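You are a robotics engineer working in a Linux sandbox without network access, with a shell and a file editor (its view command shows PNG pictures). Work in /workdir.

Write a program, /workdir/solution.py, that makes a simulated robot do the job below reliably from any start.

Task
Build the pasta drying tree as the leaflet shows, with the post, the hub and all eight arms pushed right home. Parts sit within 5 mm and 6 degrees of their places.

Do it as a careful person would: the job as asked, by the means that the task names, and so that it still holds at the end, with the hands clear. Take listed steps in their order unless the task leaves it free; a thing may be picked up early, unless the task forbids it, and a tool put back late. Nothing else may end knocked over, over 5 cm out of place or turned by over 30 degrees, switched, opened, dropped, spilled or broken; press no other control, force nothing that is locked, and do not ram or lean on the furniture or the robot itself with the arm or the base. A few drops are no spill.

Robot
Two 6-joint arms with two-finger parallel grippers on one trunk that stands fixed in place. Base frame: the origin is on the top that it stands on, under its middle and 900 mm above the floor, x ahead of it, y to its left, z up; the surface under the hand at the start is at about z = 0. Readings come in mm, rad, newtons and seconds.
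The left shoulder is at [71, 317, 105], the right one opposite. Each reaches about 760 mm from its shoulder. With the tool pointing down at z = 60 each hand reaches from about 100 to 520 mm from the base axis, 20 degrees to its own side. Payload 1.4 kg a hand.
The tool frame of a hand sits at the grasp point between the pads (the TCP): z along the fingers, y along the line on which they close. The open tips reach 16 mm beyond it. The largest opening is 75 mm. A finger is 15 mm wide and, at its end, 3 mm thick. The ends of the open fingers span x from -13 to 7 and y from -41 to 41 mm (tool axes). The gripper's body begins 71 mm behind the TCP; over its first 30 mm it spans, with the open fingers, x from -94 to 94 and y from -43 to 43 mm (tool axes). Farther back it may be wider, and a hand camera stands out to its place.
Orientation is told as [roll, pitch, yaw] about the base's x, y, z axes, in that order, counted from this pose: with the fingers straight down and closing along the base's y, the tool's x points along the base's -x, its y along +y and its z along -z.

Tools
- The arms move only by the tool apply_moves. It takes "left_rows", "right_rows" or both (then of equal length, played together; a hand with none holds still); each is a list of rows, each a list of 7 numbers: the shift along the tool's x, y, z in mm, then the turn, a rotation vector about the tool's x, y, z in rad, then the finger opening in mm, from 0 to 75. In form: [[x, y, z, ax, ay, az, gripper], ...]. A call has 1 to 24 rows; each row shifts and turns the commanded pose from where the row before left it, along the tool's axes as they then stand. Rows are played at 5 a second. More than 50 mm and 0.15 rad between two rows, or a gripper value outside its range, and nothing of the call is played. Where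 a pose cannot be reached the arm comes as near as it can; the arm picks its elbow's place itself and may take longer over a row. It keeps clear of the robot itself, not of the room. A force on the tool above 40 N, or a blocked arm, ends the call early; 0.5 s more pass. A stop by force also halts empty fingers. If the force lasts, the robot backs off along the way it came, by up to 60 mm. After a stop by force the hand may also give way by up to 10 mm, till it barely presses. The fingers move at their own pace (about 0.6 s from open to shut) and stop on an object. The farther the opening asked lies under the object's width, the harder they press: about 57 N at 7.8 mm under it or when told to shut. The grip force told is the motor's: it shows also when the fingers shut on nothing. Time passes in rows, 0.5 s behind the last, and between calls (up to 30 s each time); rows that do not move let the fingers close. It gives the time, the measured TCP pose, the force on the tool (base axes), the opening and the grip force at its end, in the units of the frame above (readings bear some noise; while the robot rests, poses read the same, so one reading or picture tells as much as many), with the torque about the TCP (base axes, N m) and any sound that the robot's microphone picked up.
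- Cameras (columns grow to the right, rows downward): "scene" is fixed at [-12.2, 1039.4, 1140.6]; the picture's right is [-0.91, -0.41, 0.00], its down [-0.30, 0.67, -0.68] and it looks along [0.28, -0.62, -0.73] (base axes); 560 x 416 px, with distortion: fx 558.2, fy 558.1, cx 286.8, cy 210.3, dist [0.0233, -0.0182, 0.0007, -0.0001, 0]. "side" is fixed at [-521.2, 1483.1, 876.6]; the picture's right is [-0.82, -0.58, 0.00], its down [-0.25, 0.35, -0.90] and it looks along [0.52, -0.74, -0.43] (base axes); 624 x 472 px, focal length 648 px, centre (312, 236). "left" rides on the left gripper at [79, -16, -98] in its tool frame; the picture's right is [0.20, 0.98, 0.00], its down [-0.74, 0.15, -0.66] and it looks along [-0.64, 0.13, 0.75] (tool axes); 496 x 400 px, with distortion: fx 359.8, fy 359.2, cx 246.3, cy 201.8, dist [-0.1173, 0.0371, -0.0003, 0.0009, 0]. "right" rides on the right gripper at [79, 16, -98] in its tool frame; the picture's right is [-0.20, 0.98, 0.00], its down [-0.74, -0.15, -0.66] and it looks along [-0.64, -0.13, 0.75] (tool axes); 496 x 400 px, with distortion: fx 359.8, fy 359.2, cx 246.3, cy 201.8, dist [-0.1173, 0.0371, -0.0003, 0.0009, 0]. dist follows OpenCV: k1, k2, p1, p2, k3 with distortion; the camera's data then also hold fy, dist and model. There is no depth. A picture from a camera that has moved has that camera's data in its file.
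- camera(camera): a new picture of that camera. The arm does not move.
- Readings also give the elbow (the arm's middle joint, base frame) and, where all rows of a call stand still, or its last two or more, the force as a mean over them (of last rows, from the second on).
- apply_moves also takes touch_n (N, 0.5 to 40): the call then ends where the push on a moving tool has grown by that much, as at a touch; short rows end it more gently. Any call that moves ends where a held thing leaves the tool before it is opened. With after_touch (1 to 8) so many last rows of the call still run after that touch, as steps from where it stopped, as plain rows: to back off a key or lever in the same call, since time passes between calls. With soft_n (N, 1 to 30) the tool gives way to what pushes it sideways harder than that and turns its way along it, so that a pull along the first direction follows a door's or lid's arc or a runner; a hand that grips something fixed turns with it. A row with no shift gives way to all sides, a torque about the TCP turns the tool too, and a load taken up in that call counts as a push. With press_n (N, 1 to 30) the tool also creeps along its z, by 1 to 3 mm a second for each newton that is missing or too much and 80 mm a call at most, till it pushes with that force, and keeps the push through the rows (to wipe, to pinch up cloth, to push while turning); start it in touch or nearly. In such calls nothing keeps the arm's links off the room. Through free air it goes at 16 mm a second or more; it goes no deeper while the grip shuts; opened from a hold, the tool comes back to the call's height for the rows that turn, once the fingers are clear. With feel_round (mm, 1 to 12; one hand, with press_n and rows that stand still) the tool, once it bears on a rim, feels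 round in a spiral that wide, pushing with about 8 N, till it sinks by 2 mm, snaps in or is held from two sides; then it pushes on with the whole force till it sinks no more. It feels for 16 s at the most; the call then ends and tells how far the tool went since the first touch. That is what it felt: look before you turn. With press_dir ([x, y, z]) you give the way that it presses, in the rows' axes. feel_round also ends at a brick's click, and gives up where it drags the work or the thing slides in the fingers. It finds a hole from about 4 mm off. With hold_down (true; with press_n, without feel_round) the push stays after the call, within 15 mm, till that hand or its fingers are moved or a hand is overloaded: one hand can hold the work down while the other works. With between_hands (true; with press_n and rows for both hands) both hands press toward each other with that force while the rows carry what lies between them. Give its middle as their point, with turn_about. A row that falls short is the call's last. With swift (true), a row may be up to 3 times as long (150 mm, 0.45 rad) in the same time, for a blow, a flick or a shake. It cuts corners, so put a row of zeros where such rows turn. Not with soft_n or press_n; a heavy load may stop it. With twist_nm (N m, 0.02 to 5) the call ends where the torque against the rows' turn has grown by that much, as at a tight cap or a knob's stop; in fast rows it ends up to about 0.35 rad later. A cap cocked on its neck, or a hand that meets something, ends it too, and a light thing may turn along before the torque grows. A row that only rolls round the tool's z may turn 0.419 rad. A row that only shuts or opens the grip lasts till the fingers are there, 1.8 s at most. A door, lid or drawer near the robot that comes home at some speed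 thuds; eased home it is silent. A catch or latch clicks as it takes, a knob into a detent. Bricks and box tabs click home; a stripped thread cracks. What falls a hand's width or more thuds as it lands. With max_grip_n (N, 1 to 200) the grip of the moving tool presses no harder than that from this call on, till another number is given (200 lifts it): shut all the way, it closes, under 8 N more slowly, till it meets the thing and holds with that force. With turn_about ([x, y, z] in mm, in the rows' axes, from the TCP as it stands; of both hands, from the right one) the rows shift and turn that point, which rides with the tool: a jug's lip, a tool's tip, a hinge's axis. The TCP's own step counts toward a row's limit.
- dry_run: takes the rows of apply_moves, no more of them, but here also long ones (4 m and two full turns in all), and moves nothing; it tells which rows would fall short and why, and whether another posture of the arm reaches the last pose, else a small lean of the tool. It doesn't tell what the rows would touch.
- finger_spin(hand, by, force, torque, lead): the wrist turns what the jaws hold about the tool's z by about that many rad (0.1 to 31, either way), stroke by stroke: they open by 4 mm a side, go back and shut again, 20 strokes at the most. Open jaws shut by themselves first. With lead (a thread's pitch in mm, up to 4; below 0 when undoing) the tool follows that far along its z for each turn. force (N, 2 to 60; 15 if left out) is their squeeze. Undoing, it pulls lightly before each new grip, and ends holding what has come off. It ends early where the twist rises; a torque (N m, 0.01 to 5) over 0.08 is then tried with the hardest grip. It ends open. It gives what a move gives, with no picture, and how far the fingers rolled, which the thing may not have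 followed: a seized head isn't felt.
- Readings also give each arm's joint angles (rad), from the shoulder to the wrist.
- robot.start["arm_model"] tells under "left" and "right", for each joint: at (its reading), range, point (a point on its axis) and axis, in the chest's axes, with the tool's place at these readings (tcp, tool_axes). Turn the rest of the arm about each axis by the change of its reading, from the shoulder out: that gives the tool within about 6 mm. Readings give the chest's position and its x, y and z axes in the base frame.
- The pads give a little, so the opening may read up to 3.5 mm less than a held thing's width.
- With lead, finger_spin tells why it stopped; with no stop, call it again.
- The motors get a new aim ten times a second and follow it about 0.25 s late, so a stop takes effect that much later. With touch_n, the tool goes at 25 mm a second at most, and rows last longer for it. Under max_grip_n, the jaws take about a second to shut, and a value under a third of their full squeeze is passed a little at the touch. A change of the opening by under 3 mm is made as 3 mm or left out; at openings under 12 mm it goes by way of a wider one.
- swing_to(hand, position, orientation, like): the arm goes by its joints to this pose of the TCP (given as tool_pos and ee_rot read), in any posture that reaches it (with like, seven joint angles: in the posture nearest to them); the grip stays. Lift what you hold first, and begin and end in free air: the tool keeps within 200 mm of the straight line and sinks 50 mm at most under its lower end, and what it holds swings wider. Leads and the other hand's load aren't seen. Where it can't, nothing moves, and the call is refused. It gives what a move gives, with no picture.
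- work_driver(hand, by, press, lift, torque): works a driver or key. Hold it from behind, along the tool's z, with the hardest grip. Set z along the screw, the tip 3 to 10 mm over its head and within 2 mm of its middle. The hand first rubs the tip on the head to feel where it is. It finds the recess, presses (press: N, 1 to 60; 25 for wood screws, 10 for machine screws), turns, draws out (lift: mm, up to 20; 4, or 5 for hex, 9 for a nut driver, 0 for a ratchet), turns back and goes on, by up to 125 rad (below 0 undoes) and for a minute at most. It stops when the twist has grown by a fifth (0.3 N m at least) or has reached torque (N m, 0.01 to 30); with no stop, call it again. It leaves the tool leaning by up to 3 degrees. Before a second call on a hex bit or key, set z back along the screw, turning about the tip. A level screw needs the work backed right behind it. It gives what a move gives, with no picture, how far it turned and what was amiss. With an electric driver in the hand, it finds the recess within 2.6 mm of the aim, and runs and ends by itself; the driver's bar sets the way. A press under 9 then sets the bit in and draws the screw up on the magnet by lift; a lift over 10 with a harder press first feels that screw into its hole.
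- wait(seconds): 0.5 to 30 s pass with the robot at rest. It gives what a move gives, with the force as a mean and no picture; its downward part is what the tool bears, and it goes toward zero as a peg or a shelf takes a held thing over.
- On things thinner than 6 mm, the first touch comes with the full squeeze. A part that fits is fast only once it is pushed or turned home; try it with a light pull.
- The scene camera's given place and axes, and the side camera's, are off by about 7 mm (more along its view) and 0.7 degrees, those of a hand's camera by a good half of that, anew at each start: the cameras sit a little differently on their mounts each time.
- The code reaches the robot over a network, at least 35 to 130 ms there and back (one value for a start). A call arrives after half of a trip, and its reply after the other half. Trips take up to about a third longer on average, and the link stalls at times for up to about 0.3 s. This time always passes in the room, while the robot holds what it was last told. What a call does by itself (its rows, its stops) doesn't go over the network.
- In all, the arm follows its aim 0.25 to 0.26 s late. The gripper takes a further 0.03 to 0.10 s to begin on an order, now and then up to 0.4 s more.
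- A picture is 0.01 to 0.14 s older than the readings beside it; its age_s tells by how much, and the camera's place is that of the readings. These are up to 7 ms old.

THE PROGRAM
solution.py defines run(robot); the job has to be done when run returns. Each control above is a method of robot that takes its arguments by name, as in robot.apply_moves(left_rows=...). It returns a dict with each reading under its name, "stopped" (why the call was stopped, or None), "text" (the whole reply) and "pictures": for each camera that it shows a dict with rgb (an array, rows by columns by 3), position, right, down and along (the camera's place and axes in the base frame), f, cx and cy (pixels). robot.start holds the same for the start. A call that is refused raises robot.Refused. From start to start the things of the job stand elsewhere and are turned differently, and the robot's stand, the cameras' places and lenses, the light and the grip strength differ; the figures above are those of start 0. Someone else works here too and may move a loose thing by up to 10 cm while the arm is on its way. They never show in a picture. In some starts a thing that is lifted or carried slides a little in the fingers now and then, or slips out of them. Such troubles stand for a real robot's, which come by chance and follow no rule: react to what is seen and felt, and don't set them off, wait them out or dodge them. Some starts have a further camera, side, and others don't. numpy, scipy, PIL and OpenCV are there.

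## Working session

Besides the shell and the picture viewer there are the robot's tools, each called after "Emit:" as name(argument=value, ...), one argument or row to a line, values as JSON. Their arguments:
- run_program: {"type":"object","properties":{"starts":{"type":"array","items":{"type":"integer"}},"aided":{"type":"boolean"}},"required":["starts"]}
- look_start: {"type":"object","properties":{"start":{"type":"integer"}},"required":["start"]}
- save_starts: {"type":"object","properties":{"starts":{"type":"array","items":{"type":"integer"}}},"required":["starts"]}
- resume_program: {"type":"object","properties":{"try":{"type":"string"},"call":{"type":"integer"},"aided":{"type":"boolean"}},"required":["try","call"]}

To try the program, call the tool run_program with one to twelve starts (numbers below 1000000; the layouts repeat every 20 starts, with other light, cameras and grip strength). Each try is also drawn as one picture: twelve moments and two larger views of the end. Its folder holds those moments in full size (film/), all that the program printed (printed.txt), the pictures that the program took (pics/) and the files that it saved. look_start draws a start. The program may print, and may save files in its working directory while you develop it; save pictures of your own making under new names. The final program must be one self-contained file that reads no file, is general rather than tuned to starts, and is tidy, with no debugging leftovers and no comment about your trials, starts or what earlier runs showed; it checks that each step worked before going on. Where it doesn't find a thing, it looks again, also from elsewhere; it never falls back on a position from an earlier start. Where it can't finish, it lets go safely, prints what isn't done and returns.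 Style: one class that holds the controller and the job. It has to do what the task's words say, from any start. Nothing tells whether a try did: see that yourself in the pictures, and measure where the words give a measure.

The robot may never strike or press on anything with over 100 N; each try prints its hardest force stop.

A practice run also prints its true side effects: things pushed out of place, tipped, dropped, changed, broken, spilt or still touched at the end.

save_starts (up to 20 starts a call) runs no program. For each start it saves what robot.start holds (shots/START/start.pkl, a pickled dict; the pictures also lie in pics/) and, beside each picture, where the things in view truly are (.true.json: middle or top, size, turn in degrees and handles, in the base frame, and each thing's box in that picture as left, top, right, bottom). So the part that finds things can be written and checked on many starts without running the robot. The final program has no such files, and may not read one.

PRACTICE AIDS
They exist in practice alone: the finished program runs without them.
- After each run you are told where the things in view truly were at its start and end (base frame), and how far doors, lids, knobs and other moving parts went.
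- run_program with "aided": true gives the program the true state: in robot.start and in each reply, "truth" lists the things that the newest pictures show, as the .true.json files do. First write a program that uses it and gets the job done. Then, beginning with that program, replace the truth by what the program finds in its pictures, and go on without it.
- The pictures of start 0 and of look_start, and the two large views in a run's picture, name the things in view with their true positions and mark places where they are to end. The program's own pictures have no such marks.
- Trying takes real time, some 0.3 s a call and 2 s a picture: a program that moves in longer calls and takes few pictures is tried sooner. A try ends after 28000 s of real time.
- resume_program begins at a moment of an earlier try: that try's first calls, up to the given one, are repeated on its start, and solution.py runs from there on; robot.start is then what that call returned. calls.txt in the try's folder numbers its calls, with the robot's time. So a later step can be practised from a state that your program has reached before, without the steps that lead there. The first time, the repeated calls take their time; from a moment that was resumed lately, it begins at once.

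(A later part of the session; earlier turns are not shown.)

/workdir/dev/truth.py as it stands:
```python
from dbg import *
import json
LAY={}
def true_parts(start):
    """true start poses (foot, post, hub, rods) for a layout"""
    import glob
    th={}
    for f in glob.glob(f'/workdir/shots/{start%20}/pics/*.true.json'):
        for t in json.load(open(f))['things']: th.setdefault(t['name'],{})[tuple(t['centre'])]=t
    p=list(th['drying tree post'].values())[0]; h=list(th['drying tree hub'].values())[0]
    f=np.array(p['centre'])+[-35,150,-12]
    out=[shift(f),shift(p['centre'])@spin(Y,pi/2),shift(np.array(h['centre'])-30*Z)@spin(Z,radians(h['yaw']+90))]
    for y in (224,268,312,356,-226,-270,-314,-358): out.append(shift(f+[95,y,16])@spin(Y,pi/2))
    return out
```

```bash
cd /workdir; cat src/4_job.py
```

```text
    # ---------------------------------------------------------------- finding the parts

    def scan(self, arm, patches):
        """Looks down on patches of the bench, as long as some part is missing."""
        if arm.held:
            return
        for x, y in patches:
            if len(self.known()) < len(self.parts):
                points = [[x + dx, y + dy, 20] for dx in (-150, -70, 0, 70, 150) for dy in (-55, 0, 55)]
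                self.view(arm, points, 310, lambda rays: np.arccos(-rays[:, 2]))
        self.park(arm)

    def rise(self):
        """Learns from the own fingers how each camera sits, and lifts both hands off the bench."""
        for arm in self.arms:
            self.fit(self.shot(arm, self.robot.start['pictures'][arm.name]), [arm])
            self.follow(arm, np.array([arm.q - [0, 0.6, 0, 0, 0, 0]]), 25)

    def survey(self):
        """Finds the parts, and with them the errors of both arms."""
        self.scan(self.left, [(375, y) for y in (540, 420, 300, 180)])
        self.scan(self.right, [(375, y) for y in (230, 110, -10, -130)])
        self.search()

    def measure_bench(self):
        """The area that is free of clutter ends a hand's width beyond the rods' places."""
        for rod in self.rods:
            if rod.T is not None and rod.parent is None:
                rod.origin = self.where(rod)
        spots = np.array([rod.origin[:3, 3] for rod in self.rods if rod.origin is not None])
        if len(spots) > 4:
            self.bench = np.array([[0, spots[:, 1].min() - 115],
                                   [np.median(spots[:, 0]) + ROD_HALF + 30, spots[:, 1].max() + 115]])

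    def racked(self, part):
        return part.kind == 'rod' and self.where(part)[2, 3] > BOARD + 11

    def search(self):
        """Looks for missing parts round their last places, then all over, from new places each time."""
        for part in self.parts:
            if part.T is None and part.last is not None:
                arm = min(self.arms, key=lambda arm: (bool(arm.held), norm(arm.links[0][:3, 3] - part.last)))
                self.scan(arm, [(min(part.last[0], 400), part.last[1] + dy) for dy in (0, -90, 90)])
        for x in (400, 280):
            aside = self.rng.uniform(-50, 50)
            self.scan(self.left, [(x, y + aside) for y in range(600, 150, -110)])
            self.scan(self.right, [(x, y + aside) for y in range(-170, 280, 110)])

    def require(self, *parts):
        """Makes sure that the places of these parts are known."""
        if any(part.T is None for part in parts):
            self.search()
        for part in parts:
            if part.T is None:
                raise RuntimeError(f'the {part.kind} is not to be seen')

    # ---------------------------------------------------------------- choosing what comes next

    def make_places(self):
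        """Where parts belong, with the leaflet's step. A place has several seats that look the
        same. The hub's holes don't tell how its socket is turned, so it has a row for each case."""
        turns = spin(Z, np.arange(8) * pi / 4)
        places = [('post', self.foot, 2, turns[None, ::2] @ shift((FOOT_HEIGHT + SHOULDER) * Z)),
                  ('hub', self.post, 3, np.array([turns[::2], turns[1::2]]) @ shift(SHOULDER * Z))]
        rolls = spin(Z, radians([[180 + turn for turn in sorted(range(-120, 121, 12), key=abs)]]))
        places += [('rod', self.hub, 4 + k % 2, T @ shift((ROD_HALF - HOLE_DEPTH) * Z) @ rolls)
                   for k, T in enumerate(HOLE_FRAMES)]
        return [Rec(kind=kind, base=base, step=step, seats=seats, part=None, home=False, pushes=0)
                for kind, base, step, seats in places]

    def turns(self, part):
        """Renamings of a loose part's axes that leave it looking the same. Bars get their x up."""
        if part is self.hub:
            return spin(Z, np.arange(8) * pi / 4)
        up = self.where(part)[2]
        roll = np.arctan2(up[1], up[0])
        return spin(Z, roll - wrap(roll, pi / 2) * (part is self.post)) @ spin(X, np.array([0, pi]))

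    def rods_by(self, step, but=None):
        """Spheres round the rods that will be in the hub by the end of a step."""
        seats = [place.seats[0, 0] for place in self.places[2:] if place.step <= step and place is not but]
        return carry_balls(self.where(self.hub) @ np.array(seats), KIT['rod'].balls).reshape(-1, 4) if seats else ()

    def grasp_pose(self, part, grips):
        """Tool poses for grips on a part, raised where the fingertips would touch the ground."""
        tools = self.where(part) @ grips
        ground = min(BOARD, self.where(part)[2, 3] - 6) + 1.5
        tips = carry(tools, square(1, 16) * [6.5, KIT[part.kind].opening / 2, 1])[..., 2].min(-1)
        return shift((ground - tips).clip(0)[..., None] * Z) @ tools

    def pick_room(self, arm, part, step):
        """Room for taking a loose part up, for each of its turns and grips. Grasps that are like
        one that has failed come last."""
        kit, turns = KIT[part.kind], self.turns(part)
        tools = self.grasp_pose(part, turns[:, None] @ kit.grips)
        loose = [other for other in self.known() if other.parent is None and other.kind == 'rod']
        room = self.margin(arm, np.stack([tools, tools @ shift(-70 * Z), shift(60 * Z) @ tools], -3),
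                           ignore=loose + [part], width=kit.opening, alone=True, extra=self.rods_by(step))
        hand = self.hand_balls(arm, kit.opening)
        hands = carry_balls(tools, hand)
        close = np.minimum(self.part_gap(hands, [part]), self.part_gap(hands[..., hand[:, 2] < -70, :]) - 8)
        if self.racked(part):
            close = np.minimum(close, self.between(hands, carry_balls(self.where(part) @ turns[0], RACK_RAILS)))
        room = np.minimum(room, 15 * close)
        for T in self.shunned:
            like = norm((tools - T)[..., :3, :] * [50, 50, 50, 1], axis=(-1, -2)) < 25
            room[like] = np.minimum(room[like], 3 + room[like] / 10)
        return room

    def seat_room(self, arm, place, seats, grips, back=35):
        """Room for putting a part in and drawing the hand back, for these seats and grips."""
        kit, seats = KIT[place.kind], self.where(place.base) @ seats
        stops = [seats @ shift(out * Z) @ grips for out in (-kit.give, max(kit.depth + 14, 0.6 * kit.hover))]
        room = self.margin(arm, np.stack(stops + [seats @ grips @ shift(-back * Z)], -3), width=kit.width + 22,
                           ignore=[place.part, place.base if place.kind == 'hub' else None], alone=True,
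                           extra=self.rods_by(place.step, place))
        if place.kind == 'rod':  # close to its own shoulder, the other hand can hardly watch
            apart = norm((seats - self.other(arm).links[0])[..., :2, 3], axis=-1)
            room = np.minimum(room, (apart / 2 - 110).clip(5))
        return room

    def choose(self):
        """The next job in the leaflet's order, for the part nearest to the tree. All rods are
        matched with holes, arms and grips at once, so that none is left without room."""
        first = min((place for place in self.places if not place.part), key=lambda place: place.step)
        places = [place for place in self.places if place.kind == first.kind and not place.part]
        if any(part.T is None for part in self.parts if part.kind == first.kind):
            self.search()
        self.require(first.base)
        self.measure_bench()
        parts = [part for part in self.known() if part.kind == first.kind and part.parent is None]
        if not parts:
            raise RuntimeError(f'there is no {first.kind} to be seen')
        parts.sort(key=lambda part: norm((self.where(part) - self.where(self.foot))[:3, 3]))
        grips = KIT[first.kind].grips
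        picks = {step: np.array([[self.pick_room(arm, part, 0 if (part, step) == (parts[0], first.step) else step)
                                  for arm in self.arms] for part in parts])
                 for step in {place.step for place in places}}
        rooms = []
        for place in places:
            seats = np.array([self.seat_room(arm, place, place.seats, grips[:, None, None]) for arm in self.arms])
            pick, seat = picks[place.step], seats.max(3).min(2)[:, None]
            rooms.append(np.minimum(pick, seat) + 0.1 * np.minimum(pick + seat, 60))
        best = np.max(rooms, (2, 3, 4))
        matched = list(zip(*linear_sum_assignment(np.exp(-best.clip(-50) / 5))))
        pairs = [(i, k) for i, k in np.argwhere(best > 3) if places[i].step == first.step]
        if not pairs:
            raise RuntimeError(f'no hand can bring the {first.kind} to its place')
        i, k = min(pairs, key=lambda pair: (pair not in matched, pair[1], -best[pair]))
        side, turn, grip = np.unravel_index(rooms[i][k].argmax(), rooms[i][k].shape)
        self.attach(parts[k], None, self.turns(parts[k])[turn])
        self.tell('job', parts[k].kind, self.parts.index(parts[k]), self.where(parts[k])[:3, 3], 'place', self.places.index(places[i]), self.arms[side].name, grips[grip][:3, 3], grips[grip][:3, 2], grips[grip][2, 0].round(2), best[i, k].round(1))
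        return Rec(part=parts[k], place=places[i], arm=self.arms[side], grip=grips[grip], seat=None, setbacks=0)

    def choose_again(self, place):
        """The job of pushing a part home that stands out of its seat."""
        part, grips = place.part, KIT[place.kind].grips
        rooms = np.array([self.seat_room(arm, place, place.seats[0], grips[:, None], 70) for arm in self.arms])
        if rooms.max() < 3:
            raise RuntimeError(f'no hand can get at the {part.kind} to push it home')
        side, grip, seat = np.unravel_index(rooms.argmax(), rooms.shape)
        self.attach(part, place.base, spin(Z, untwist(inv(part.T) @ place.seats[0, seat])[5]))
        self.tell('job again', part.kind, self.places.index(place), self.arms[side].name, rooms.max())
        return Rec(part=part, place=place, arm=self.arms[side], grip=grips[grip], seat=place.seats[0, seat],
                   setbacks=0)

    def tell(self, *words):
        pass

    # ---------------------------------------------------------------- picking

    def pick(self, job):
        """Takes the job's part, looking twice on the way that it is still there, and lifts a loose one."""
        arm, part, kit, start = job.arm, job.part, KIT[job.part.kind], self.where(job.part)
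        loose = part.parent is None
        self.park(self.other(arm))
        self.fingers(arm, kit.opening if loose else kit.width + 22)
        self.go(arm, self.aim(arm, self.grasp_pose(part, job.grip) @ shift(-70 * Z)))
        for back in (28, 4):
            self.look(arm)
            if part.T is None or norm((self.where(part) - start)[:3] * [60, 60, 60, 1]) > 22:
                raise RuntimeError(f'the {part.kind} has been moved')
            self.slide(arm, self.grasp_pose(part, job.grip) @ shift(-back * Z), 10)
        self.servo(arm, self.grasp_pose(part, job.grip))
        if loose:
            part.origin, job.grasp = self.where(part), self.where(arm)
        self.take(job)
        if loose:
            self.slide(arm, shift(60 * Z) @ self.where(arm))
            self.shake(part, 1)
            self.look(arm)

    def take(self, job):
        """Shuts the fingers, which bring the part into their middle plane."""
        arm, part, opening = job.arm, job.part, job.arm.grip
        self.fingers(arm, 0)
        if abs(arm.width - KIT[part.kind].width + 1) > 3:
            self.shunned.append(self.where(arm))
            self.fingers(arm, opening)
            self.slide(arm, self.where(arm) @ shift(-50 * Z))
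            self.shake(part, 3)
            self.look(arm)
            raise RuntimeError(f'the fingers missed the {part.kind}')
        slip = untwist(inv(self.where(arm)) @ self.where(part) @ job.grip) * [1, 0, 1, 0, 1, 0]
        self.put(part, arm, twist(slip) @ inv(job.grip), 0, 0)
        self.loosen(part, [2, 0.25, 2], [0.6, 2, 0.6], about=job.grip)
        arm.held, job.place.part = part, None

    def set_down(self, job):
        """Lays the held part where it was taken from, or as near to that as there is room."""
        arm, part, seats = job.arm, job.part, job.place.seats[0]
        if hasattr(job, 'grasp'):
            self.shunned.append(job.grasp)
        ways = np.c_[60 * np.mgrid[-2:2, -2:3].reshape(2, -1).T, np.zeros(20)]
        spots = shift(ways)[:, None] @ part.origin @ inv(seats[0]) @ seats
        tools = spots @ inv(part.T)
        room = np.minimum(self.margin(arm, shift(np.outer([30, 50], Z)) @ tools[..., None, :, :], alone=True),
                          2 * self.part_gap(carry_balls(spots, KIT[part.kind].balls)))
        best = np.unravel_index((room.clip(None, 12) - norm(ways, axis=1)[:, None] / 100 - tools[..., 2, 2]).argmax(), room.shape)
        self.park(self.other(arm))
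        self.go(arm, self.aim(arm, shift(50 * Z) @ tools[best]))
        self.look(arm)
        self.slide(arm, shift(8 * Z) @ spots[best] @ inv(part.T), 8)
        self.servo(arm, shift(Z) @ spots[best] @ inv(part.T))
        self.fingers(arm, KIT[part.kind].opening)
        arm.held = self.job = None
        self.put(part, None, spots[best], 3, 3)
        self.slide(arm, self.where(arm) @ shift(-60 * Z))
        self.look(arm)

    # ---------------------------------------------------------------- lining up

    def seat_pose(self, job):
        return self.where(job.place.base) @ job.seat

    def tool_for(self, job, out):
        """The tool pose that holds the job's part this far out of its seat."""
        return self.seat_pose(job) @ shift(out * Z) @ inv(job.part.T)

    def miss(self, part, place):
        """How far the part's leading point is beside and out of where it belongs."""
        lead = [KIT[part.kind].lead * Z]
        return (carry(inv(self.where(place.base) @ place.seats[0, 0]) @ self.where(part), lead) - lead)[0]

    def doubt(self, part, base, weights):
        """Covariance of the part's leading point against the base, weighted along the part's axes."""
        G, T = self.motion(part) - self.motion(base), self.where(part)
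        J = G[:3] + np.cross(G[3:].T, carry(T, [KIT[part.kind].lead * Z])).T
        J = T[:3, :3] * weights @ T[:3, :3].T @ J
        return J @ self.cov @ J.T

    def hover(self, job, out):
        """Carries the part to the roomiest of its seats, stopping this far out if that is in reach."""
        self.require(job.place.base)
        seats = job.place.seats[0]
        room = self.seat_room(job.arm, job.place, seats, inv(job.part.T))
        self.tell('   seat room', room.max())
        if room.max() <= 0:
            self.set_down(job)
            raise RuntimeError(f'the {job.part.kind} sits badly in the fingers')
        job.seat = seats[room.argmax()]
        self.park(self.other(job.arm))
        outs = np.linspace(out, KIT[job.part.kind].depth + 14, 5)
        goals = self.aim(job.arm, np.array([self.tool_for(job, out) for out in outs]))
< truncated lines 266-270 >
...else [-90, 100, 120, 130, 140]
        marks = {'post': (post, ring(80, FOOT_HEIGHT, 6), 310),
                 'hub': ([0, 0, 20, 40, 60], np.outer([40, 90, 130], Z), 190),
                 'rod': ([-80, -55, 55, 85, 88], ring(HUB_RADIUS, 17, 5), 235)}
        levels, points, distance = marks[part.kind]
        own = np.vstack([np.outer(levels, Z)] + [ring(HUB_RADIUS, 0, 4)] * (part is self.hub))
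        points = np.vstack([carry(self.where(part), own), carry(self.where(base), points)])
        return self.view(arm, points, distance, dislike, extra)

    def assist(self, job, dislike):
        """Has the other hand watch the job, out of the way that the working hand is to take."""
        way = [self.tool_for(job, 0), self.tool_for(job, 0) @ shift(-35 * Z), self.tool_for(job, 30)]
        extra = np.concatenate(self.balls(job.arm, self.aim(job.arm, np.array(way)))[2:], 1).reshape(-1, 4)
        base = self.where(job.place.base)
        seen = self.watch(self.other(job.arm), job.part, job.place.base, dislike, extra)
        if job.place.base.T is None or norm((self.where(job.place.base) - base)[:3] * [20, 20, 20, 1]) > 25:
            raise RuntimeError(f'the {job.place.base.kind} has been moved')
        return seen

    def find_socket(self, job):
        """Looks under the held hub to learn how its square socket is turned."""
        for _ in range(4):
            if self.hub in self.assist(job, lambda rays: 3 * abs(rays[:, 2] - 0.62)):
                poses = self.hub.T @ spin(Z, np.array([0, pi / 4]))
                lead = self.best_pose(self.snap(self.other(job.arm)), self.hub, poses)
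                self.tell('   socket', lead)
                if lead > 0.012:
                    return
        raise RuntimeError("the hub's socket is not to be seen")

    def sight(self, job):
        """Looks from two or more sides, till the part's place against its base is well known."""
        part, base, used, good = job.part, job.place.base, [np.zeros(3)], 0
        low, high = {'post': (-0.7, -0.35), 'hub': (-0.05, 0.5), 'rod': (-1, 0.6)}[part.kind]

        def dislike(rays):
            C = self.doubt(part, base, [1, 1, 0.5])
            return (np.einsum('ni,ij,nj->n', rays, C, rays) / np.trace(C)
                    + 0.6 * (rays @ self.where(part)[:3, 2]) ** 2 + ((rays @ np.transpose(used)) ** 6).sum(1)
                    + 4 * abs(rays[:, 2] - rays[:, 2].clip(low, high)))

        for k in range(6):
            seen = self.assist(job, dislike)
            used.append(unit(self.seat_pose(job)[:3, 3] - self.eye(self.other(job.arm))[:3, 3]))
            good += part in seen and base in seen
            spread = np.sqrt(np.linalg.eigvalsh(self.doubt(part, base, [1, 1, 0.5])).max())
            self.tell('   sight', used[-1], good, round(spread, 2), self.miss(part, job.place))
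            if good >= 2 and spread < 0.5 + 0.1 * k and part in seen and base in seen:
                return
        raise RuntimeError(f'the {part.kind} and its place are not seen well enough')

    def approach(self, job, out, tolerance):
        """Brings the part onto its way in, this far out of its seat."""
        for _ in range(7):
            self.servo(job.arm, self.tool_for(job, out))
            beside = norm(self.miss(job.part, job.place)[:2])
            if beside < tolerance:
                break
        if beside > 3 * tolerance:
            raise RuntimeError(f'the {job.part.kind} does not come into line')

    def line_up(self, job):
        """Brings the held part right in front of its seat."""
        arm, part, kit = job.arm, job.part, KIT[job.part.kind]
        if part is self.hub:
            self.hover(job, kit.hover + 13)
            self.find_socket(job)
        self.hover(job, kit.hover)
        self.shake(part, 1.5)
        self.look(arm)
        self.sight(job)
        self.slide(arm, self.tool_for(job, kit.depth + 16), 8)
        self.approach(job, kit.depth + 8, 1.5)
        self.shake(part, 0.5)
        for eye in (self.other(arm), arm):
            self.look(eye)
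            if job.place.base.T is None or job.place.base.absent or part.absent:
                raise RuntimeError(f'the {part.kind} or its place has shifted')
        self.approach(job, kit.depth + 3.5, 0.7)
        self.tell('   ready', self.miss(part, job.place))

    # ---------------------------------------------------------------- putting in

    def engaged(self, job):
        """Whether the held part's leading end is in its seat, or against the rim."""
        if job.seat is None or job.place.base.T is None:
            return False
        miss = self.miss(job.part, job.place)
        return norm(miss[:2]) < 15 and -15 < miss[2] < KIT[job.part.kind].depth + 1

    def wiggle(self, job, out, stuck=False):
        """Moves the part along its seat's axis till it is this far out, swaying it in a figure of
        eight. The tree is so light that a part which rubs would tip it over rather than slide.
        A part that is stuck sways wider, and a square joint is then also turned to and fro."""
        arm, seat = job.arm, self.seat_pose(job)
        start = (inv(seat) @ self.frames(arm, arm.goal)[6] @ job.part.T)[2, 3]
        turn = radians(6) * (stuck and job.part.kind != 'rod')
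        cycles = max(round(abs(out - start) / 3.2), 5 if turn else 3)
        t = np.arange(1, 8 * cycles + 1) / 8
        sway = (1.4 if stuck and not turn else 1) * np.c_[2.5 * np.sin(2 * pi * t), 2 * np.sin(pi * t), 0 * t]
        sway = sway @ (self.where(job.place.base) @ job.place.seats[0, 0])[:3, :3].T
        way = shift(np.outer(start + (out - start) * t / cycles, Z)) @ spin(Z, turn * np.sin(2 * pi * t / cycles))
        q = self.aim(arm, shift(sway) @ seat @ way @ inv(job.part.T))
        if self.slack(arm, q).min() < 0:
            raise RuntimeError(f'the {arm.name} arm is at a joint limit')
        arm.goal = q[-1]
        self.play(arm, np.clip(np.vstack([q, q[-1]]) + arm.trim, *arm.limits + [[0.004], [-0.004]]))

    def lag(self, job):
        """How far the part is out of its seat while it leans on the tree. The filter isn't told."""
        before, tree = self.snapshot(), self.family(self.foot)
        for part in tree[:3]:
            self.loosen(part, 2 if part is self.foot else 0.2, 1.5, shift(KIT[part.kind].lead * Z))
        self.loosen(job.part, [1.5, 1.5, 1], 1)
        seen = self.fit(self.snap(self.other(job.arm)), tree + [job.part])[0]
        lag = self.miss(job.part, job.place)
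        self.restore(before)
        self.tell('   lag', lag, self.miss(job.part, job.place), job.part in seen, job.place.base in seen)
        return lag[2]

    def enter(self, job):
        """Pushes the part past the rim, then right home, and tells whether it went."""
        kit = KIT[job.part.kind]
        for out, limit in ((kit.depth - 7 - kit.give, kit.depth - 5), (-kit.give, 2.5)):
            if self.miss(job.part, job.place)[2] > out + 3:
                self.wiggle(job, out)
                if self.lag(job) > limit:
                    self.wiggle(job, out - 2, stuck=True)
                    if self.lag(job) > limit + 1:
                        return False
        self.slide(job.arm, self.tool_for(job, -1), 4)
        return True

    def back_out(self, job):
        self.wiggle(job, KIT[job.part.kind].depth + 8)
        self.settle(4)

    def rest(self, place, out=0, turn=0):
        """Takes a part to rest in its seat, this far out and turned this far within the joint's play."""
        part, rod = place.part, place.kind == 'rod'
        lead = shift((KIT[place.kind].lead + 10) * Z)
        T = lead @ spin(Y, -DROOP) @ inv(lead) if rod else spin(Z, np.clip(wrap(turn, pi / 2), -0.03, 0.03))
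        self.put(part, place.base, place.seats[0, 0] @ shift(out * Z) @ T, 0, 0)
        self.loosen(part, 0.3, [1.2, 1.2, 0] if rod else [0.4, 0.4, 1], lead)

    def settle(self, mm):
        """After a push the tree stands upright again, but may have slid, and turned in its joints."""
        self.shake(self.foot, mm)
        for place in self.places[:2]:
            if place.home:
                self.rest(place, turn=untwist(inv(place.seats[0, 0]) @ place.part.T)[5])

    def draw_foot(self, job):
        """Slides the foot, by its post, to where both hands can reach and see all round it."""
        foot = self.where(self.foot)
        ways = np.c_[np.mgrid[-100:151:10, -150:151:10].reshape(2, -1).T, np.zeros(26 * 31)]
        for way in ways[np.argsort(norm(foot[:3, 3] + ways - WORKPLACE, axis=1) + norm(ways, axis=1) / 10)]:
            if norm(way) < 15:
                return
            steps = shift(np.outer([0.2, 0.4, 0.6, 0.8, 1], way))
            rims = carry_balls(steps @ foot, KIT['foot'].balls)
            if (self.part_gap(rims, [self.foot]).min() > min(self.part_gap(rims[0], [self.foot]) - 1, 35)
                    and self.part_gap(rims[-1], [self.foot]) > 15 and rims[-1, :, 0].max() < self.bench[1, 0] - 40
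                    and self.margin(job.arm, steps @ self.where(job.arm), width=55, ignore=[self.foot],
                                    alone=True) > 8):
                break
        self.park(self.other(job.arm))
        self.foot.T = shift(way) @ self.foot.T
        self.loosen(self.foot, [4, 4, 0], 0.7 * Z)
        self.slide(job.arm, self.tool_for(job, 0), 3)

    def let_go(self, job):
        """Leaves the part in its seat and draws the hand back."""
        arm, part, place, kit = job.arm, job.part, job.place, KIT[job.part.kind]
        arm.held, place.part, self.job = None, part, None
        place.pushes += 1
        self.rest(place)
        self.settle(1.5)
        self.fingers(arm, kit.width + 22)
        self.slide(arm, self.where(arm) @ shift(-35 * Z), 6)

    # ---------------------------------------------------------------- checking

    def inspect(self, places):
        """Looks till it is known how deep the parts sit in these places. A part that is gone is
        forgotten. One that stands out gets another push, which is the job that this gives."""
        used, confirmed = [np.zeros(3)], []

        def spread(place):
            return np.sqrt(np.trace(self.doubt(place.part, place.base, Z))) + (place.part not in confirmed)

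        def dislike(rays):
            return (2 * (rays @ self.where(worst.part)[:3, 2]) ** 2 + ((rays @ np.transpose(used)) ** 6).sum(1)
                    + 3 * abs(rays[:, 2] - rays[:, 2].clip(*(-0.6, -0.35) if worst.kind == 'post' else (-1, 0.7))))

        for place in places:
            if place.kind == 'rod':
                self.rest(place, max(self.miss(place.part, place)[2], 0))
            self.loosen(place.part, 3 * Z, 0)
        arms = sorted(self.arms, key=lambda arm: norm(self.eye(arm)[:3, 3] - self.where(places[0].part)[:3, 3]))
        for k in range(5 + len(places)):
            worst, arm = max(places, key=spread), arms[(k + 1) % 2]
            if spread(worst) < 0.8:
                break
            confirmed += self.watch(arm, worst.part, worst.base, dislike) if k else self.look(arm)
            used.append(unit(self.where(worst.part)[:3, 3] - self.eye(arm)[:3, 3]))
        job = None
        for place in places:
            out = self.miss(place.part, place)[2]
            self.tell('   inspect', self.places.index(place), k, round(out, 1), round(spread(place), 2), place.part.absent)
            if place.part.absent > 2 and not place.base.absent:
                self.forget(place.part)
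                place.part = None
            elif out < 2:
                place.home = True
            elif place.pushes < 4:
                job = job or self.choose_again(place)
            elif out < 5:
                place.home = True
            else:
                raise RuntimeError(f'the {place.kind} does not go right home')
        return job

    # ---------------------------------------------------------------- the whole job

    def advance(self):
        """Checks the parts put in last, or brings one more part into its place."""
        unchecked = [place for place in self.places if place.part and not place.home]
        if unchecked and not self.job:
            self.job = self.inspect(unchecked)
            return
        job = self.job = self.job or self.choose()
        if not job.arm.held:
            self.pick(job)
            if self.engaged(job):
                self.sight(job)
        for _ in range(3):
            if not self.engaged(job):
                if job.setbacks > 2:
                    return self.set_down(job)
                self.line_up(job)
            if self.enter(job):
                if job.part is self.post:
                    self.draw_foot(job)
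                return self.let_go(job)
            self.back_out(job)
        raise RuntimeError(f'the {job.part.kind} does not go in')

    def recover(self):
        """After a setback: sees whether the part is still in the fingers."""
        self.note(self.robot.wait(seconds=1))
        job = self.job
        if job and job.arm.held and job.arm.width < KIT[job.part.kind].width - 5:
            if self.engaged(job):
                return self.let_go(job)
            self.forget(job.part)
            job.arm.held = None
        if job and job.arm.held:
            job.setbacks += 1
        else:
            self.job = None

    def attempt(self, step, *arguments):
        """Runs a step. If that goes wrong, it tells so and clears up."""
        for action in (lambda: step(*arguments), self.recover):
            try:
                return action()
            except Exception as trouble:
                print(f'Setback: {trouble}.')
                self.tell('trouble', trouble)

    def work(self):
        """Goes on till all parts are home, or nothing more has been gained for some time."""
        most, idle = 0, 0
        while (count := sum(place.home for place in self.places)) < len(self.places) and idle < 14:
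            most, idle = max(count, most), (idle + 1) * (count <= most)
            self.attempt(self.advance)

    def free_hands(self):
        if self.job and self.job.arm.held:
            (self.let_go if self.engaged(self.job) else self.set_down)(self.job)
        for arm in self.arms:
            self.park(arm)

    def build(self):
        self.attempt(self.rise)
        self.attempt(self.survey)
        if len(self.known()) < len(self.parts):
            self.attempt(self.survey)
        self.work()
        if all(place.home for place in self.places):
            for place in self.places[2:]:  # the later rods may have shaken earlier ones loose
                place.home = False
            self.work()
        for _ in range(3):
            self.attempt(self.free_hands)
        undone = [place.kind for place in self.places if not place.home]
        if undone:
            print('Not home: ' + ', '.join(f'{undone.count(kind)} x {kind}' for kind in KIT if kind in undone) + '.')


def run(robot):
    TreeBuilder(robot).build()
```

```bash
cd /workdir; sed -n 258,275p src/4_job.py; cat dev/mk.sh dev/dbg.py dev/lg.sh dev/ed.py dev/an14.py
```

```text
        self.tell('   seat room', room.max())
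        if room.max() <= 0:
            self.set_down(job)
            raise RuntimeError(f'the {job.part.kind} sits badly in the fingers')
        job.seat = seats[room.argmax()]
        self.park(self.other(job.arm))
        outs = np.linspace(out, KIT[job.part.kind].depth + 14, 5)
        goals = self.aim(job.arm, np.array([self.tool_for(job, out) for out in outs]))
        self.go(job.arm, *goals[self.slack(job.arm, goals) > 6][:1], goals[-1])

    def watch(self, arm, part, base, dislike, extra=()):
        """Has a free hand look at a part and its base."""
        post = [-130, -100, -30, 40] if part.parent in self.arms else [-90, 100, 120, 130, 140]
        marks = {'post': (post, ring(80, FOOT_HEIGHT, 6), 310),
                 'hub': ([0, 0, 20, 40, 60], np.outer([40, 90, 130], Z), 190),
                 'rod': ([-80, -55, 55, 85, 88], ring(HUB_RADIUS, 17, 5), 235)}
        levels, points, distance = marks[part.kind]
        own = np.vstack([np.outer(levels, Z)] + [ring(HUB_RADIUS, 0, 4)] * (part is self.hub))
cat /workdir/src/[0-9]_*.py > /workdir/dev/main.py
"""Development harness: logs calls, draws overlays, saves checkpoints."""
import sys, pickle, time, copy, os, traceback
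import numpy as np, cv2
sys.path.insert(0,'/workdir/dev')
import main
from main import *
np.set_printoptions(suppress=True, precision=2, linewidth=200)
class Proxy:
    def __init__(s, robot):
        s._r=robot; s.log=[('start',{},robot.start)]; s.start=robot.start; s.Refused=robot.Refused; s.f=open('log.pkl','wb'); pickle.dump(s.log[0],s.f)
    def __getattr__(s, name):
        f=getattr(s._r,name)
        def call(**kw):
            r=f(**kw)
            if name=='dry_run':
                if 'every row' not in r['text']: print('   dry',r['text'][:200].replace('hand would fall short','')) 
                return r
            pickle.dump((name,kw,{**r,'pictures':{c:{**p,'rgb':None} for c,p in (r.get('pictures') or {}).items()}}),s.f); s.f.flush(); s.log.append((name,kw,{k:v for k,v in r.items() if k not in('pictures','text')}))
            extra={k:v for k,v in r.items() if not k.startswith(('left_','right_','chest')) and 'joints allow' not in k and k not in ('stopped','text','pictures','truth','time_s','taken','stops so far')}
            if r.get('stopped') or extra: print('   !',len(s.log)-1,r.get('stopped'),extra)
            return r
        return call
def overlay(b, shot, sc=2):
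    im=cv2.resize(shot.image[:,:,::-1].astype(np.uint8),None,fx=sc,fy=sc,interpolation=cv2.INTER_CUBIC)
    for e in b.edges(shot,b.known()+[shot.arm]):
        b.locate_edge(shot,e,3); hit=e.found&(abs(e.offset)<0.8+e.noise)
        for p,h in zip((e.pixels+.5)*sc-.5,hit): cv2.circle(im,tuple(np.round(p).astype(int)),1,(255,0,0) if h else (0,0,255),-1)
    return im
import copyreg
def _mk(): return Rec()
copyreg.pickle(Rec,lambda r:(_mk,(),r.__dict__))
def upgrade(d):
    from types import SimpleNamespace as SN
    m={id(x):Rec(**x.__dict__) for x in d['arms']+d['parts']}
    f=lambda v:[f(x) for x in v] if isinstance(v,list) else m.get(id(v),v)
    for r in m.values(): r.__dict__.update({k:f(v) for k,v in r.__dict__.items()})
    return {k:f(v) for k,v in d.items()}
def state(b):
    return {k:v for k,v in b.__dict__.items() if k not in('robot','reply','last')}
class Dev(TreeBuilder):
    def __init__(s, robot, ckpt=None):
        os.makedirs('ov',exist_ok=True); os.makedirs('st',exist_ok=True)
        p=Proxy(robot); s.base_call=0
        if ckpt:
            s.__dict__.update(pickle.load(open(ckpt,"rb"))); s.robot=p; s.base_call=int(os.path.basename(ckpt)[:4]); s.reply=robot.start
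        else: super().__init__(p)
    @property
    def n(s): return len(s.robot.log)-1+s.base_call
    def mark(s,tag=''):
        pickle.dump(state(s),open('st/%04d%s.pkl'%(s.n,tag),'wb'))
        if tag: print('== mark',s.n,tag,'t',s.reply.get('time_s'))
    def shot(s,arm,pic):
        s.last=TreeBuilder.shot(arm,pic); return s.last
    def nm(s,p): return p.kind+str(s.parts.index(p)) if p.kind=='rod' else p.kind
    def look(s,arm,*a,**k):
        s.mark(); t=time.process_time(); s.fits=[]
        before=s.eye(arm); P=[None if p.T is None else inv(before)@s.where(p) for p in s.parts]
        snap=s.snapshot(); ab=[p.absent for p in s.parts]
        seen=super().look(arm,*a,**k); e=s.eye(arm)
        d=[(s.nm(p),'new' if T is None else round(float(norm((inv(e)@s.where(p)-T)[:3,3])),1)) for p,T in zip(s.parts,P) if p in seen]
        lost=[s.nm(p) for p,T in zip(s.parts,P) if T is not None and p.T is None]
        ab=[s.nm(p) for p,a in zip(s.parts,ab) if p.absent>a]
        print('look',s.n,arm.name[0],' '.join('%s:%s'%x for x in d),'LOST %s'%lost if lost else '','ABSENT %s'%ab if ab else '','| '+' '.join(s.fits),'%.1fs'%(time.process_time()-t))
        cv2.imwrite('ov/%04d.jpg'%s.n,overlay(s,s.last,1.5),[1,85]); s.spy()
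        return seen
    def fit(s,shot,things,**k):
        r=super().fit(shot,things,**k)
        if not k: s.__dict__.setdefault('fits',[]).append('%.0f'%shot.surprise+('-'+','.join(s.nm(p) for p in r[1] if p.kind!='hand') if r[1] else ''))
        return r
    def spy(s):
        """tells when a loose part has truly moved"""
        r=s.robot.log[-1][2]; old=s.__dict__.setdefault('spied',[])
        for x in r.get('truth') or []:
            if x['name'].startswith('drying') and 'leaflet' not in x['name'] and x['centre'][2]<60 and not (s.job and s.job.arm.held and x['name'].endswith({'rod':'arm'}.get(s.job.part.kind,s.job.part.kind)) and norm(s.where(s.job.part)[:3,3]-x['centre'])<30):
                if not any(n==x['name'] and norm(np.subtract(c,x['centre']))<8 for n,c in old):
                    old.append((x['name'],x['centre']))
                    if len(old)>11: print('   TRUE new place',x['name'],x['centre'],x.get('yaw'),x.get('tilt'))
    def tell(s,*w):
        if w[0]=='trouble':
            if not isinstance(w[1],RuntimeError): traceback.print_exc(file=sys.stdout)
            return
        print(*w)
        if w[0].strip() in ('inspect','lag','ready') and s.truth(): print('        ',s.truth(s.job.place if s.job else s.places[w[1]]))
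    def truth(s,place=None):
        for n,k,r in s.robot.log[::-1]:
            if n=='camera': return trod(s,r,(s.where(s.hub)@place.seats[0,0])[:3,3] if place and place.kind=='rod' else None) if r.get('truth') else None
    def advance(s):
        s.mark('job'); super().advance()
    def dump(s):
        for p in s.known():
            T=s.where(p); G=s.motion(p); C=inv(screw(T))@G; sd=np.sqrt(np.diag(C@s.cov@C.T))*[1,1,1,57.3,57.3,57.3]
            print('  ',s.nm(p),T[:3,3],'z',T[:3,2],'x',T[:3,0],'sd',sd)
        for a in s.arms:
            print('  ',a.name,np.degrees(a.errors[:30]).reshape(5,6).round(2).tolist(),a.errors[30:]*np.r_[1,1,1,57.3,57.3,57.3,1,1,1,57.3,57.3,57.3,1])
    def save(s): pass
def guard(f):
    def run(robot):
        box=[]; out=sys.stdout; sys.stdout=open('out.txt','w',buffering=1); t=time.time()
        try: f(robot,box)
        except Exception: traceback.print_exc(file=sys.stdout)
        finally:
            if box: box[0].save()
            sys.stdout.close(); sys.stdout=out
            L=open('out.txt').read().splitlines()
            print('\n'.join([l[:150] for l in L if l.startswith(('Set','Not','Trace')) or 'Error' in l][:14]+['real %.0f s, cpu %.0f s'%(time.time()-t,time.process_time())]))
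    return run
def tru(b,names=('post','hub','foot')):
    r=b.robot.log[-1][2]; out=[]
    t=r.get('truth') or []
    if isinstance(t,dict): t=t.get('things',t)
    for x in t:
        if any(x['name'].endswith(n) for n in names): out.append((x['name'].split()[-1],x['centre'],x.get('yaw'),x.get('tilt')))
    return out
def resume(robot,box,run,tag):
    import glob
    b=Dev(robot,sorted(glob.glob('/workdir/runs/%s/st/*%s.pkl'%(run if '_' in str(run) else '%03d_*'%run,tag)))[-1]); box.append(b); return b
DEG=np.array([1,1,1,57.3,57.3,57.3])
def trod(b,r=None,near=None):
    """true rods near the hub: radial distance of the middle, height over the hub's middle, azimuth, tilt"""
    t=(r or b.robot.log[-1][2]).get('truth') or []
    hub=[x for x in t if x['name'].endswith('hub')]
    if not hub or hub[0]['centre'][2]<200: return [(x['name'].split()[-1],x['centre'],x['yaw'],x['tilt']) for x in t if x['name'][-4:] in ('post','foot')]
    h=np.array(hub[0]['centre']); out=[]
    for x in t:
        if x['name']=='drying arm' and x['centre'][2]>200 and (near is None or norm(near-x['centre'])<55):
            d=np.array(x['centre'])-h
            out.append('r%.1f dz%.0f az%.0f tilt%s'%(np.hypot(*d[:2]),d[2],np.degrees(np.arctan2(d[1],d[0])),x['tilt']))
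    return 'hub %s yaw %s tilt %s | '%(h,hub[0]['yaw'],hub[0]['tilt'])+' | '.join(out)
grep -vE "^look .*\| [0-9]{1,2} [0-9.]+s$|sight|seat room|^         |== mark|lag|ready|None \{'stops so far" /workdir/runs/$1/out.txt | uniq | cut -c1-${2:-190}
def sub(f,a,b):
    f='/workdir/src/'+f; s=open(f).read(); assert s.count(a)==1,(f,s.count(a),a); open(f,'w').write(s.replace(a,b))
def cut(f,start,end,b):
    """replace from the line that holds start up to (not including) the one that holds end (None: end of file)"""
    f='/workdir/src/'+f; s=open(f).read(); assert s.count(start)==1,(f,s.count(start),start)
    i=s.rfind('\n',0,s.index(start))+1; j=len(s) if end is None else s.rfind('\n',0,s.index(end,i+len(start)))+1
    open(f,'w').write(s[:i]+b+s[j:])
from off import *
run=sys.argv[1]
for n in map(int,sys.argv[2:]):
    b=load(run,n-1)
    for a in b.arms:
        out=[]
        for k,balls in enumerate(b.balls(a,a.q)[1:]):
            g=[(float(b.part_gap(x[None],[q for q in b.parts if q is not p])),b.nm(p),i) for p in b.known() if p.parent not in b.arms for i,x in enumerate(balls)]
            m=min(g); out.append('%s %.0f %s #%d/%d'%('upper fore wrist hand'.split()[k],m[0],m[1],m[2],len(balls)))
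        print(n,a.name,np.degrees(a.q).round(0),out)
    t=[(x['name'].split()[-1],x['centre'],x.get('yaw'),x.get('tilt')) for x in b.full[n][2].get('truth') or [] if x['name'][-4:] in('foot',' hub')]
    print('    ',t,b.where(b.hub)[:3,3])
print([(b.nm(p.part),k) for k,p in enumerate(b.places) if p.part])
```

```bash
cd /workdir; sh dev/lg.sh 035_start52 170 | tail -70; cat dev/mock.py
```

```text
job post 1 [304.95 128.56  20.88] place 0 right [ 6.5  0.  15. ] [-0.92  0.   -0.38] -0.92 19.5
   TRUE new place drying tree foot [368.0, 196.0, 21.0] -89.0 0
   inspect 0 2 1.0 0.72 0
job hub 2 [382.14 425.26   8.42] place 1 left [ 0.  0. 53.] [ 0.77  0.   -0.64] -0.77 41.4
look 78 l hub:0.6 rod4:0.7  ABSENT ['rod3'] | 4-rod3 0-rod3 1.8s
   socket 0.03739811030094867
   inspect 1 1 0.8 0.67 0
job rod 6 [366.11  54.14  24.  ] place 4 left [ 5.  0. 12.] [-1.  0.  0.] -1.0 20.4
   inspect 4 2 1.3 0.79 0
job rod 7 [366.81   9.89  23.92] place 6 left [  5.   0. -12.] [-0.71  0.   -0.71] 0.71 22.1
   inspect 6 2 0.2 0.51 0
job rod 9 [368.28 -78.03  23.89] place 8 right [ 5.  0. 36.] [-0.71  0.   -0.71] 0.71 23.7
   inspect 8 3 1.0 0.7 0
job rod 10 [359.05 636.38  26.26] place 2 left [  5.   0. -12.] [-0.97  0.    0.26] -0.97 20.9
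   inspect 2 3 3.0 0.67 0
job again rod 2 left 15.234551875979271
   inspect 2 2 0.7 0.55 0
job rod 8 [367.33 -34.24  24.25] place 7 right [ 5.  0. 36.] [-0.71  0.   -0.71] 0.71 23.2
look 345 l post:1.9 hub:2.1 rod6:1.4 rod7:2.4 rod8:3.3 rod10:2.5   | 58-rod7 2 2.4s
   inspect 7 2 0.9 0.46 0
job rod 4 [361.05 504.53  24.89] place 3 left [ 5.  0. 24.] [-0.99  0.    0.13] -0.99 19.6
   inspect 3 2 1.1 0.49 0
job rod 3 [360.41 548.91  25.01] place 5 left [5. 0. 0.] [-0.71  0.   -0.71] 0.71 22.9
look 440 l foot:0.4 hub:2.5 rod3:3.0 rod4:3.4 rod6:2.7 rod7:2.4 rod8:3.8 rod9:2.8 rod10:2.7   | 12-rod4,rod8 9-rod4,rod8 7 5.4s
   inspect 5 3 0.7 0.74 0
job rod 5 [359.69 593.1   25.18] place 9 left [5. 0. 0.] [-0.92  0.    0.38] -0.92 10.6
look 460 r hub:9.9 rod3:10.6 rod4:10.5 rod5:2.8 rod7:10.8 rod8:10.1 rod9:11.7 rod10:10.4   | 80-rod4,rod9 21-rod9 17 6.4s
look 462 r foot:3.8 post:3.8 hub:6.0 rod5:4.1 rod8:7.5 rod9:3.5 rod10:5.1   | 60-foot,rod10,post 43-foot 10 8.9s
look 470 r post:6.9 hub:8.5 rod3:4.1 rod5:6.2 rod6:7.6 rod7:8.1 rod8:12.2 rod9:14.0 rod10:13.3   | 39-post,hub,rod10 70-post,rod5 14 5.7s
   TRUE new place drying tree foot [379.0, 194.0, 21.0] -85.0 0
Setback: the rod sits badly in the fingers.
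job rod 5 [359.87 592.82  25.7 ] place 9 left [  5.   0. -12.] [-0.92  0.    0.38] -0.92 6.1
   TRUE new place drying tree foot [390.0, 197.0, 21.0] -82.0 0
look 513 r post:1.1 hub:2.3 rod3:3.5 rod5:3.4 rod6:3.7 rod7:4.7 rod8:2.2 rod9:2.4 rod10:11.1   | 42-rod6,rod7 34-rod6,rod7 8 6.2s
Setback: the rod and its place are not seen well enough.
look 528 r hub:1.4 rod5:0.8 rod9:2.9 rod10:5.7   | 6-rod10 10 3.2s
look 530 r foot:1.8 post:2.1 rod3:2.9 rod4:5.0 rod5:2.6 rod7:2.6 rod8:2.1 rod9:1.6 rod10:3.0   | 12-rod4 3 3.0s
Setback: the left arm is at a joint limit.
Setback: the rod sits badly in the fingers.
job rod 5 [362.44 593.53  25.81] place 9 left [  5.   0. -12.] [-0.92  0.    0.38] -0.92 4.3
look 561 r post:4.9 hub:4.9 rod5:10.4 rod7:20.2 rod8:20.8 rod9:19.9 rod10:14.9   | 15-rod8,rod9,post 28-rod8,rod9,post 15 8.9s
look 564 r post:2.6 hub:3.2 rod3:3.2 rod5:1.1 rod6:3.6 rod7:4.5 rod8:3.3 rod9:1.8   | 10-rod3 7 3.0s
Setback: the left arm is at a joint limit.
   TRUE new place drying arm [381.0, 583.0, 24.0] -90.0 90
Setback: the rod sits badly in the fingers.
Setback: no hand can bring the rod to its place.
Not home: 1 x rod.
import sys; sys.path.insert(0,'/workdir/dev')
from truth import *
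class Mock:
    Refused=KeyError
    def __init__(s,start):
        s.start=pickle.load(open(f'/workdir/shots/{start%20}/start.pkl','rb'))
        s.T={n:TreeBuilder.reading(s.start,n) for n in ('left','right')}; s.w={n:75. for n in s.T}; s.calls=0; s.rows=0; s.b=None
    def reply(s):
        r={'stopped':None}
        for n,T in s.T.items():
            r[n+'_tool_pos']=T[:3,3]; r[n+'_ee_rot']=Rotation.from_matrix((T@inv(DOWN))[:3,:3]).as_euler('xyz'); r[n+'_gripper_width']=s.w[n]
        return r
    def apply_moves(s,**k):
        s.calls+=1
        for key,rows in k.items():
            if not key.endswith('rows'): continue
            n=key[:-5]; s.rows+=len(rows)
            for row in rows:
                assert norm(row[:3])<=50 and norm(row[3:6])<=0.15,row
                s.T[n]=s.T[n]@twist(row[:6]); s.w[n]=row[6] or KIT[s.b.job.part.kind].width-1
        return s.reply()
    def dry_run(s,**k): return {'text':'every row is in reach'}
    def wait(s,**k): return s.reply()
class B(TreeBuilder):
    looks=0
    def survey(s):
        for p,T in zip(s.parts,true_parts(s.layout)): s.put(p,None,T,.1,.1)
        s.measure_bench()
        for a in s.arms: s.park(a)
    def look(s,arm): s.looks+=1; s.cov=np.eye(s.size)*1e-9; return s.known()
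    def view(s,arm,points,*a):
        r=super().view(arm,points,*a)
        if 'view' in VERB:
            d=np.mean(points,0)-s.eye(arm)[:3,3]; print('      view',unit(d),round(norm(d)),'' if r else 'NONE')
        return r
    def snap(s,arm): pass
    def lag(s,job): return 0
    def route(s,arm,goal):
        t=time.time(); w=super().route(arm,goal)
        if w is None: print('NOWAY',arm.name,np.degrees(arm.goal).round(),np.degrees(goal).round(),s.clearance(arm,np.array([arm.goal,goal])),[f.name for f in traceback.extract_stack()[-7:-3]])
        if time.time()-t>4: print('   slow route',round(time.time()-t))
        return w
    def best_pose(s,*a): return 1
    def tell(s,*w):
        if w[0]=='trouble' and not isinstance(w[1],RuntimeError): traceback.print_exc()
        if w[0].strip() in VERB: print(*w)
VERB=sys.argv[2].split(',') if len(sys.argv)>2 else ['job']
if __name__=='__main__':
  for st in eval(sys.argv[1]):
    t=time.time(); r=Mock(st); b=r.b=B(r); b.layout=st; b.build()
    print('START',st,'done',sum(bool(p.part) for p in b.places),'calls',r.calls,'rows',r.rows,'looks',b.looks,'cpu',round(time.time()-t),b.where(b.foot)[:2,3])
```

```bash
cd /workdir; grep -n -A22 "job rod 5" runs/035_start52/out.txt | head -40 | cut -c1-200; cd dev; OMP_NUM_THREADS=1 python an14.py 35_52 457 460 462; ls ../runs/035_start52 ../runs/035_start52/film; cat off.py
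```

```text
256:job rod 5 [359.69 593.1   25.18] place 9 left [5. 0. 0.] [-0.92  0.    0.38] -0.92 10.6
257-look 447 l rod5:1.2   | 2 0.5s
258-look 449 l rod5:0.2   | 0 0.4s
259-look 454 l rod5:0.8   | 0 0.4s
260-   seat room 6.233303290118791
261-look 457 l rod5:0.1   | 6 0.6s
262-look 460 r hub:9.9 rod3:10.6 rod4:10.5 rod5:2.8 rod7:10.8 rod8:10.1 rod9:11.7 rod10:10.4   | 80-rod4,rod9 21-rod9 17 6.4s
263-   sight [0.46 0.76 0.46] 1 1.27 [ 3.62 -1.84 39.37]
264-look 462 r foot:3.8 post:3.8 hub:6.0 rod5:4.1 rod8:7.5 rod9:3.5 rod10:5.1   | 60-foot,rod10,post 43-foot 10 8.9s
265-   sight [ 0.86  0.44 -0.28] 2 1.65 [ 1.22 -3.83 38.35]
266-look 464 r post:6.4 hub:6.2 rod5:7.0 rod10:8.1   | 33 1.2s
267-   sight [0.08 1.   0.03] 3 1.28 [ 2.52 -1.88 40.5 ]
268-look 467 r post:3.1 hub:4.5 rod3:5.2 rod5:5.8 rod6:4.7 rod7:6.5 rod8:4.5 rod9:4.3 rod10:5.1   | 37 1.1s
269-   sight [0.77 0.29 0.57] 4 0.62 [ 2.75  0.16 40.74]
270-look 470 r post:6.9 hub:8.5 rod3:4.1 rod5:6.2 rod6:7.6 rod7:8.1 rod8:12.2 rod9:14.0 rod10:13.3   | 39-post,hub,rod10 70-post,rod5 14 5.7s
271-   TRUE new place drying tree foot [379.0, 194.0, 21.0] -85.0 0
272-look 471 l rod5:1.1 rod9:1.7   | 15 0.6s
273-   ready [ 0.62  0.24 25.02]
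274-         hub [380. 194. 284.] yaw -84.0 tilt 0 | r128.0 dz-1 az-44 tilt97
275-   lag [-5.05  0.32 26.52] [-1.88 -0.19  9.96] True True
276-         hub [366. 205. 285.] yaw -85.0 tilt 4 | r124.4 dz0 az-37 tilt99
277-   lag [-0.95  1.73 19.62] [-0.32 -0.19  5.16] True True
278-         hub [369. 205. 285.] yaw -84.0 tilt 5 | r116.2 dz1 az-38 tilt97
--
284:job rod 5 [359.87 592.82  25.7 ] place 9 left [  5.   0. -12.] [-0.92  0.    0.38] -0.92 6.1
285-look 496 l rod5:0.9   | 4 0.7s
286-look 498 l rod5:6.0   | 2 0.5s
287-look 503 l rod5:0.7   | 0 0.5s
288-   seat room 9.658351434836517
289-look 506 l rod5:0.2   | 0 0.8s
290-   TRUE new place drying tree foot [390.0, 197.0, 21.0] -82.0 0
291-look 509 r hub:15.9 rod3:10.4 rod5:4.0 rod7:14.9 rod8:17.9 rod9:19.9 rod10:14.8   | 37 1.2s
292-   sight [0.27 0.87 0.4 ] 1 1.77 [ 3.36 16.53 40.55]
293-look 511 r hub:1.2 rod5:2.2 rod6:3.8 rod8:1.7 rod9:2.3 rod10:9.8   | 48 1.1s
294-   sight [ 0.78  0.54 -0.31] 2 1.0 [ 1.88 19.39 41.95]
295-look 513 r post:1.1 hub:2.3 rod3:3.5 rod5:3.4 rod6:3.7 rod7:4.7 rod8:2.2 rod9:2.4 rod10:11.1   | 42-rod6,rod7 34-rod6,rod7 8 6.2s
296-   sight [0.77 0.29 0.57] 3 1.87 [ 1.67 20.56 42.52]
297-look 515 r foot:6.5 post:4.7 hub:3.6 rod3:5.9 rod5:1.9 rod8:3.0   | 19 1.0s
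298-   sight [ 0.05  0.99 -0.11] 4 1.51 [ 2.   19.95 43.17]
299-look 517 r post:1.4 hub:1.1 rod3:0.8 rod4:1.1 rod5:2.8 rod7:0.7 rod8:1.5 rod9:1.0 rod10:1.5   | 18 1.2s
457 left [-40. -64.  28.  83.  30.  15.] ['upper -10 rod7 #5/7', 'fore 10 rod7 #0/11', 'wrist 99 foot #0/6', 'hand 21 hub #4/81']
457 right [ -85. -120.  106.   74.    0.   -0.] ['upper 99 foot #0/7', 'fore 99 foot #0/11', 'wrist 99 foot #0/6', 'hand 99 foot #0/64']
     [('hub', [373.0, 191.0, 285.0], -86.0, 2), ('foot', [368.0, 195.0, 21.0], -88.0, 0)] [363.22 205.58 253.67]
460 left [-40. -64.  28.  83.  30.  15.] ['upper -11 rod7 #5/7', 'fore 9 rod7 #0/11', 'wrist 99 foot #0/6', 'hand 21 hub #4/81']
460 right [  32. -102.  121.  -19.   36.  -10.] ['upper 99 foot #0/7', 'fore 99 foot #0/11', 'wrist 99 foot #0/6', 'hand 27 rod9 #34/64']
     [('hub', [374.0, 188.0, 285.0], -87.0, 2), ('foot', [368.0, 195.0, 21.0], -88.0, 0)] [363.14 205.5  254.04]
462 left [-40. -64.  28.  83.  30.  15.] ['upper -4 rod7 #5/7', 'fore 13 rod7 #0/11', 'wrist 99 foot #0/6', 'hand 15 hub #64/81']
462 right [  39. -108.   92.   40.   29.   74.] ['upper 99 foot #0/7', 'fore 99 foot #0/11', 'wrist 99 foot #0/6', 'hand 33 rod8 #30/64']
     [('hub', [374.0, 188.0, 285.0], -87.0, 2), ('foot', [369.0, 195.0, 21.0], -88.0, 0)] [364.02 203.1  252.44]
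[('post', 0), ('hub', 1), ('rod10', 2), ('rod4', 3), ('rod6', 4), ('rod3', 5), ('rod7', 6), ('rod8', 7), ('rod9', 8)]
../runs/035_start52:
calls.txt
film
film.png
log.pkl
out.txt
ov
pics
printed.txt
solution.py
st

../runs/035_start52/film:
00_0s.png
01_51s.png
02_102s.png
03_148s.png
04_236s.png
05_383s.png
06_598s.png
07_782s.png
08_970s.png
09_1143s.png
10_1409s.png
11_1667s.png
import sys; sys.path.insert(0,'/workdir/dev')
from dbg import *
import glob
def readlog(d):
    f=open(d+'/log.pkl','rb'); L=[]
    try:
        while True: L.append(pickle.load(f))
    except EOFError: pass
    return L[0] if isinstance(L[0],list) else L
def pic(b,n):
    """the shot of call n"""
    name,p=list(b.full[n][2]['pictures'].items())[0]
    k=sum(1 for x in b.full[1:n] if x[0]=='camera')
    fs=sorted((f for f in glob.glob(b.dir+'/pics/*.png') if int(os.path.basename(f).split('_')[0])>0),key=lambda f:int(os.path.basename(f).split('_')[0]))
    assert name in fs[k]
    return b.shot(getattr(b,name),{**p,'rgb':cv2.imread(fs[k])[:,:,::-1]})
def load(run,tag):
    d=glob.glob('/workdir/runs/%03d_*'%run)[0] if isinstance(run,int) else '/workdir/runs/%03d_start%s'%(int(run.split('_')[0]),run.split('_')[1])
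    os.chdir('/workdir/tmp')
    log=readlog(d)
    class R: start=log[0][2]; Refused=Exception
    f=sorted(glob.glob(d+'/st/%04d*.pkl'%tag if isinstance(tag,int) else d+'/st/*%s*.pkl'%tag))[-1]
    b=Dev(R,f); b.full=log; b.dir=d; return b

def track(b,a,n0,n1,tip=np.zeros(3),frame=np.eye(3)):
    """commanded and read motion of a tool point over calls n0..n1 of the log"""
    cmd=b.chain(a,a.sent)[6]; off=0
    P0=carry(b.reading(b.full[n0][2],a.name),[tip])[0]
    for n in range(n0+1,n1+1):
        name,kw,r=b.full[n]
        if a.name+'_rows' not in kw: continue
        for row in kw[a.name+'_rows']: cmd=cmd@twist(row[:6])
        T=b.reading(r,a.name)
        print(n,len(kw[a.name+'_rows']),'cmd',(carry(cmd,[tip])[0]-P0)@frame,'read',(carry(T,[tip])[0]-P0)@frame,'dq',np.degrees(b.solve(a,T)-b.solve(a,cmd)),'F',r[a.name+'_contact_force'])
```

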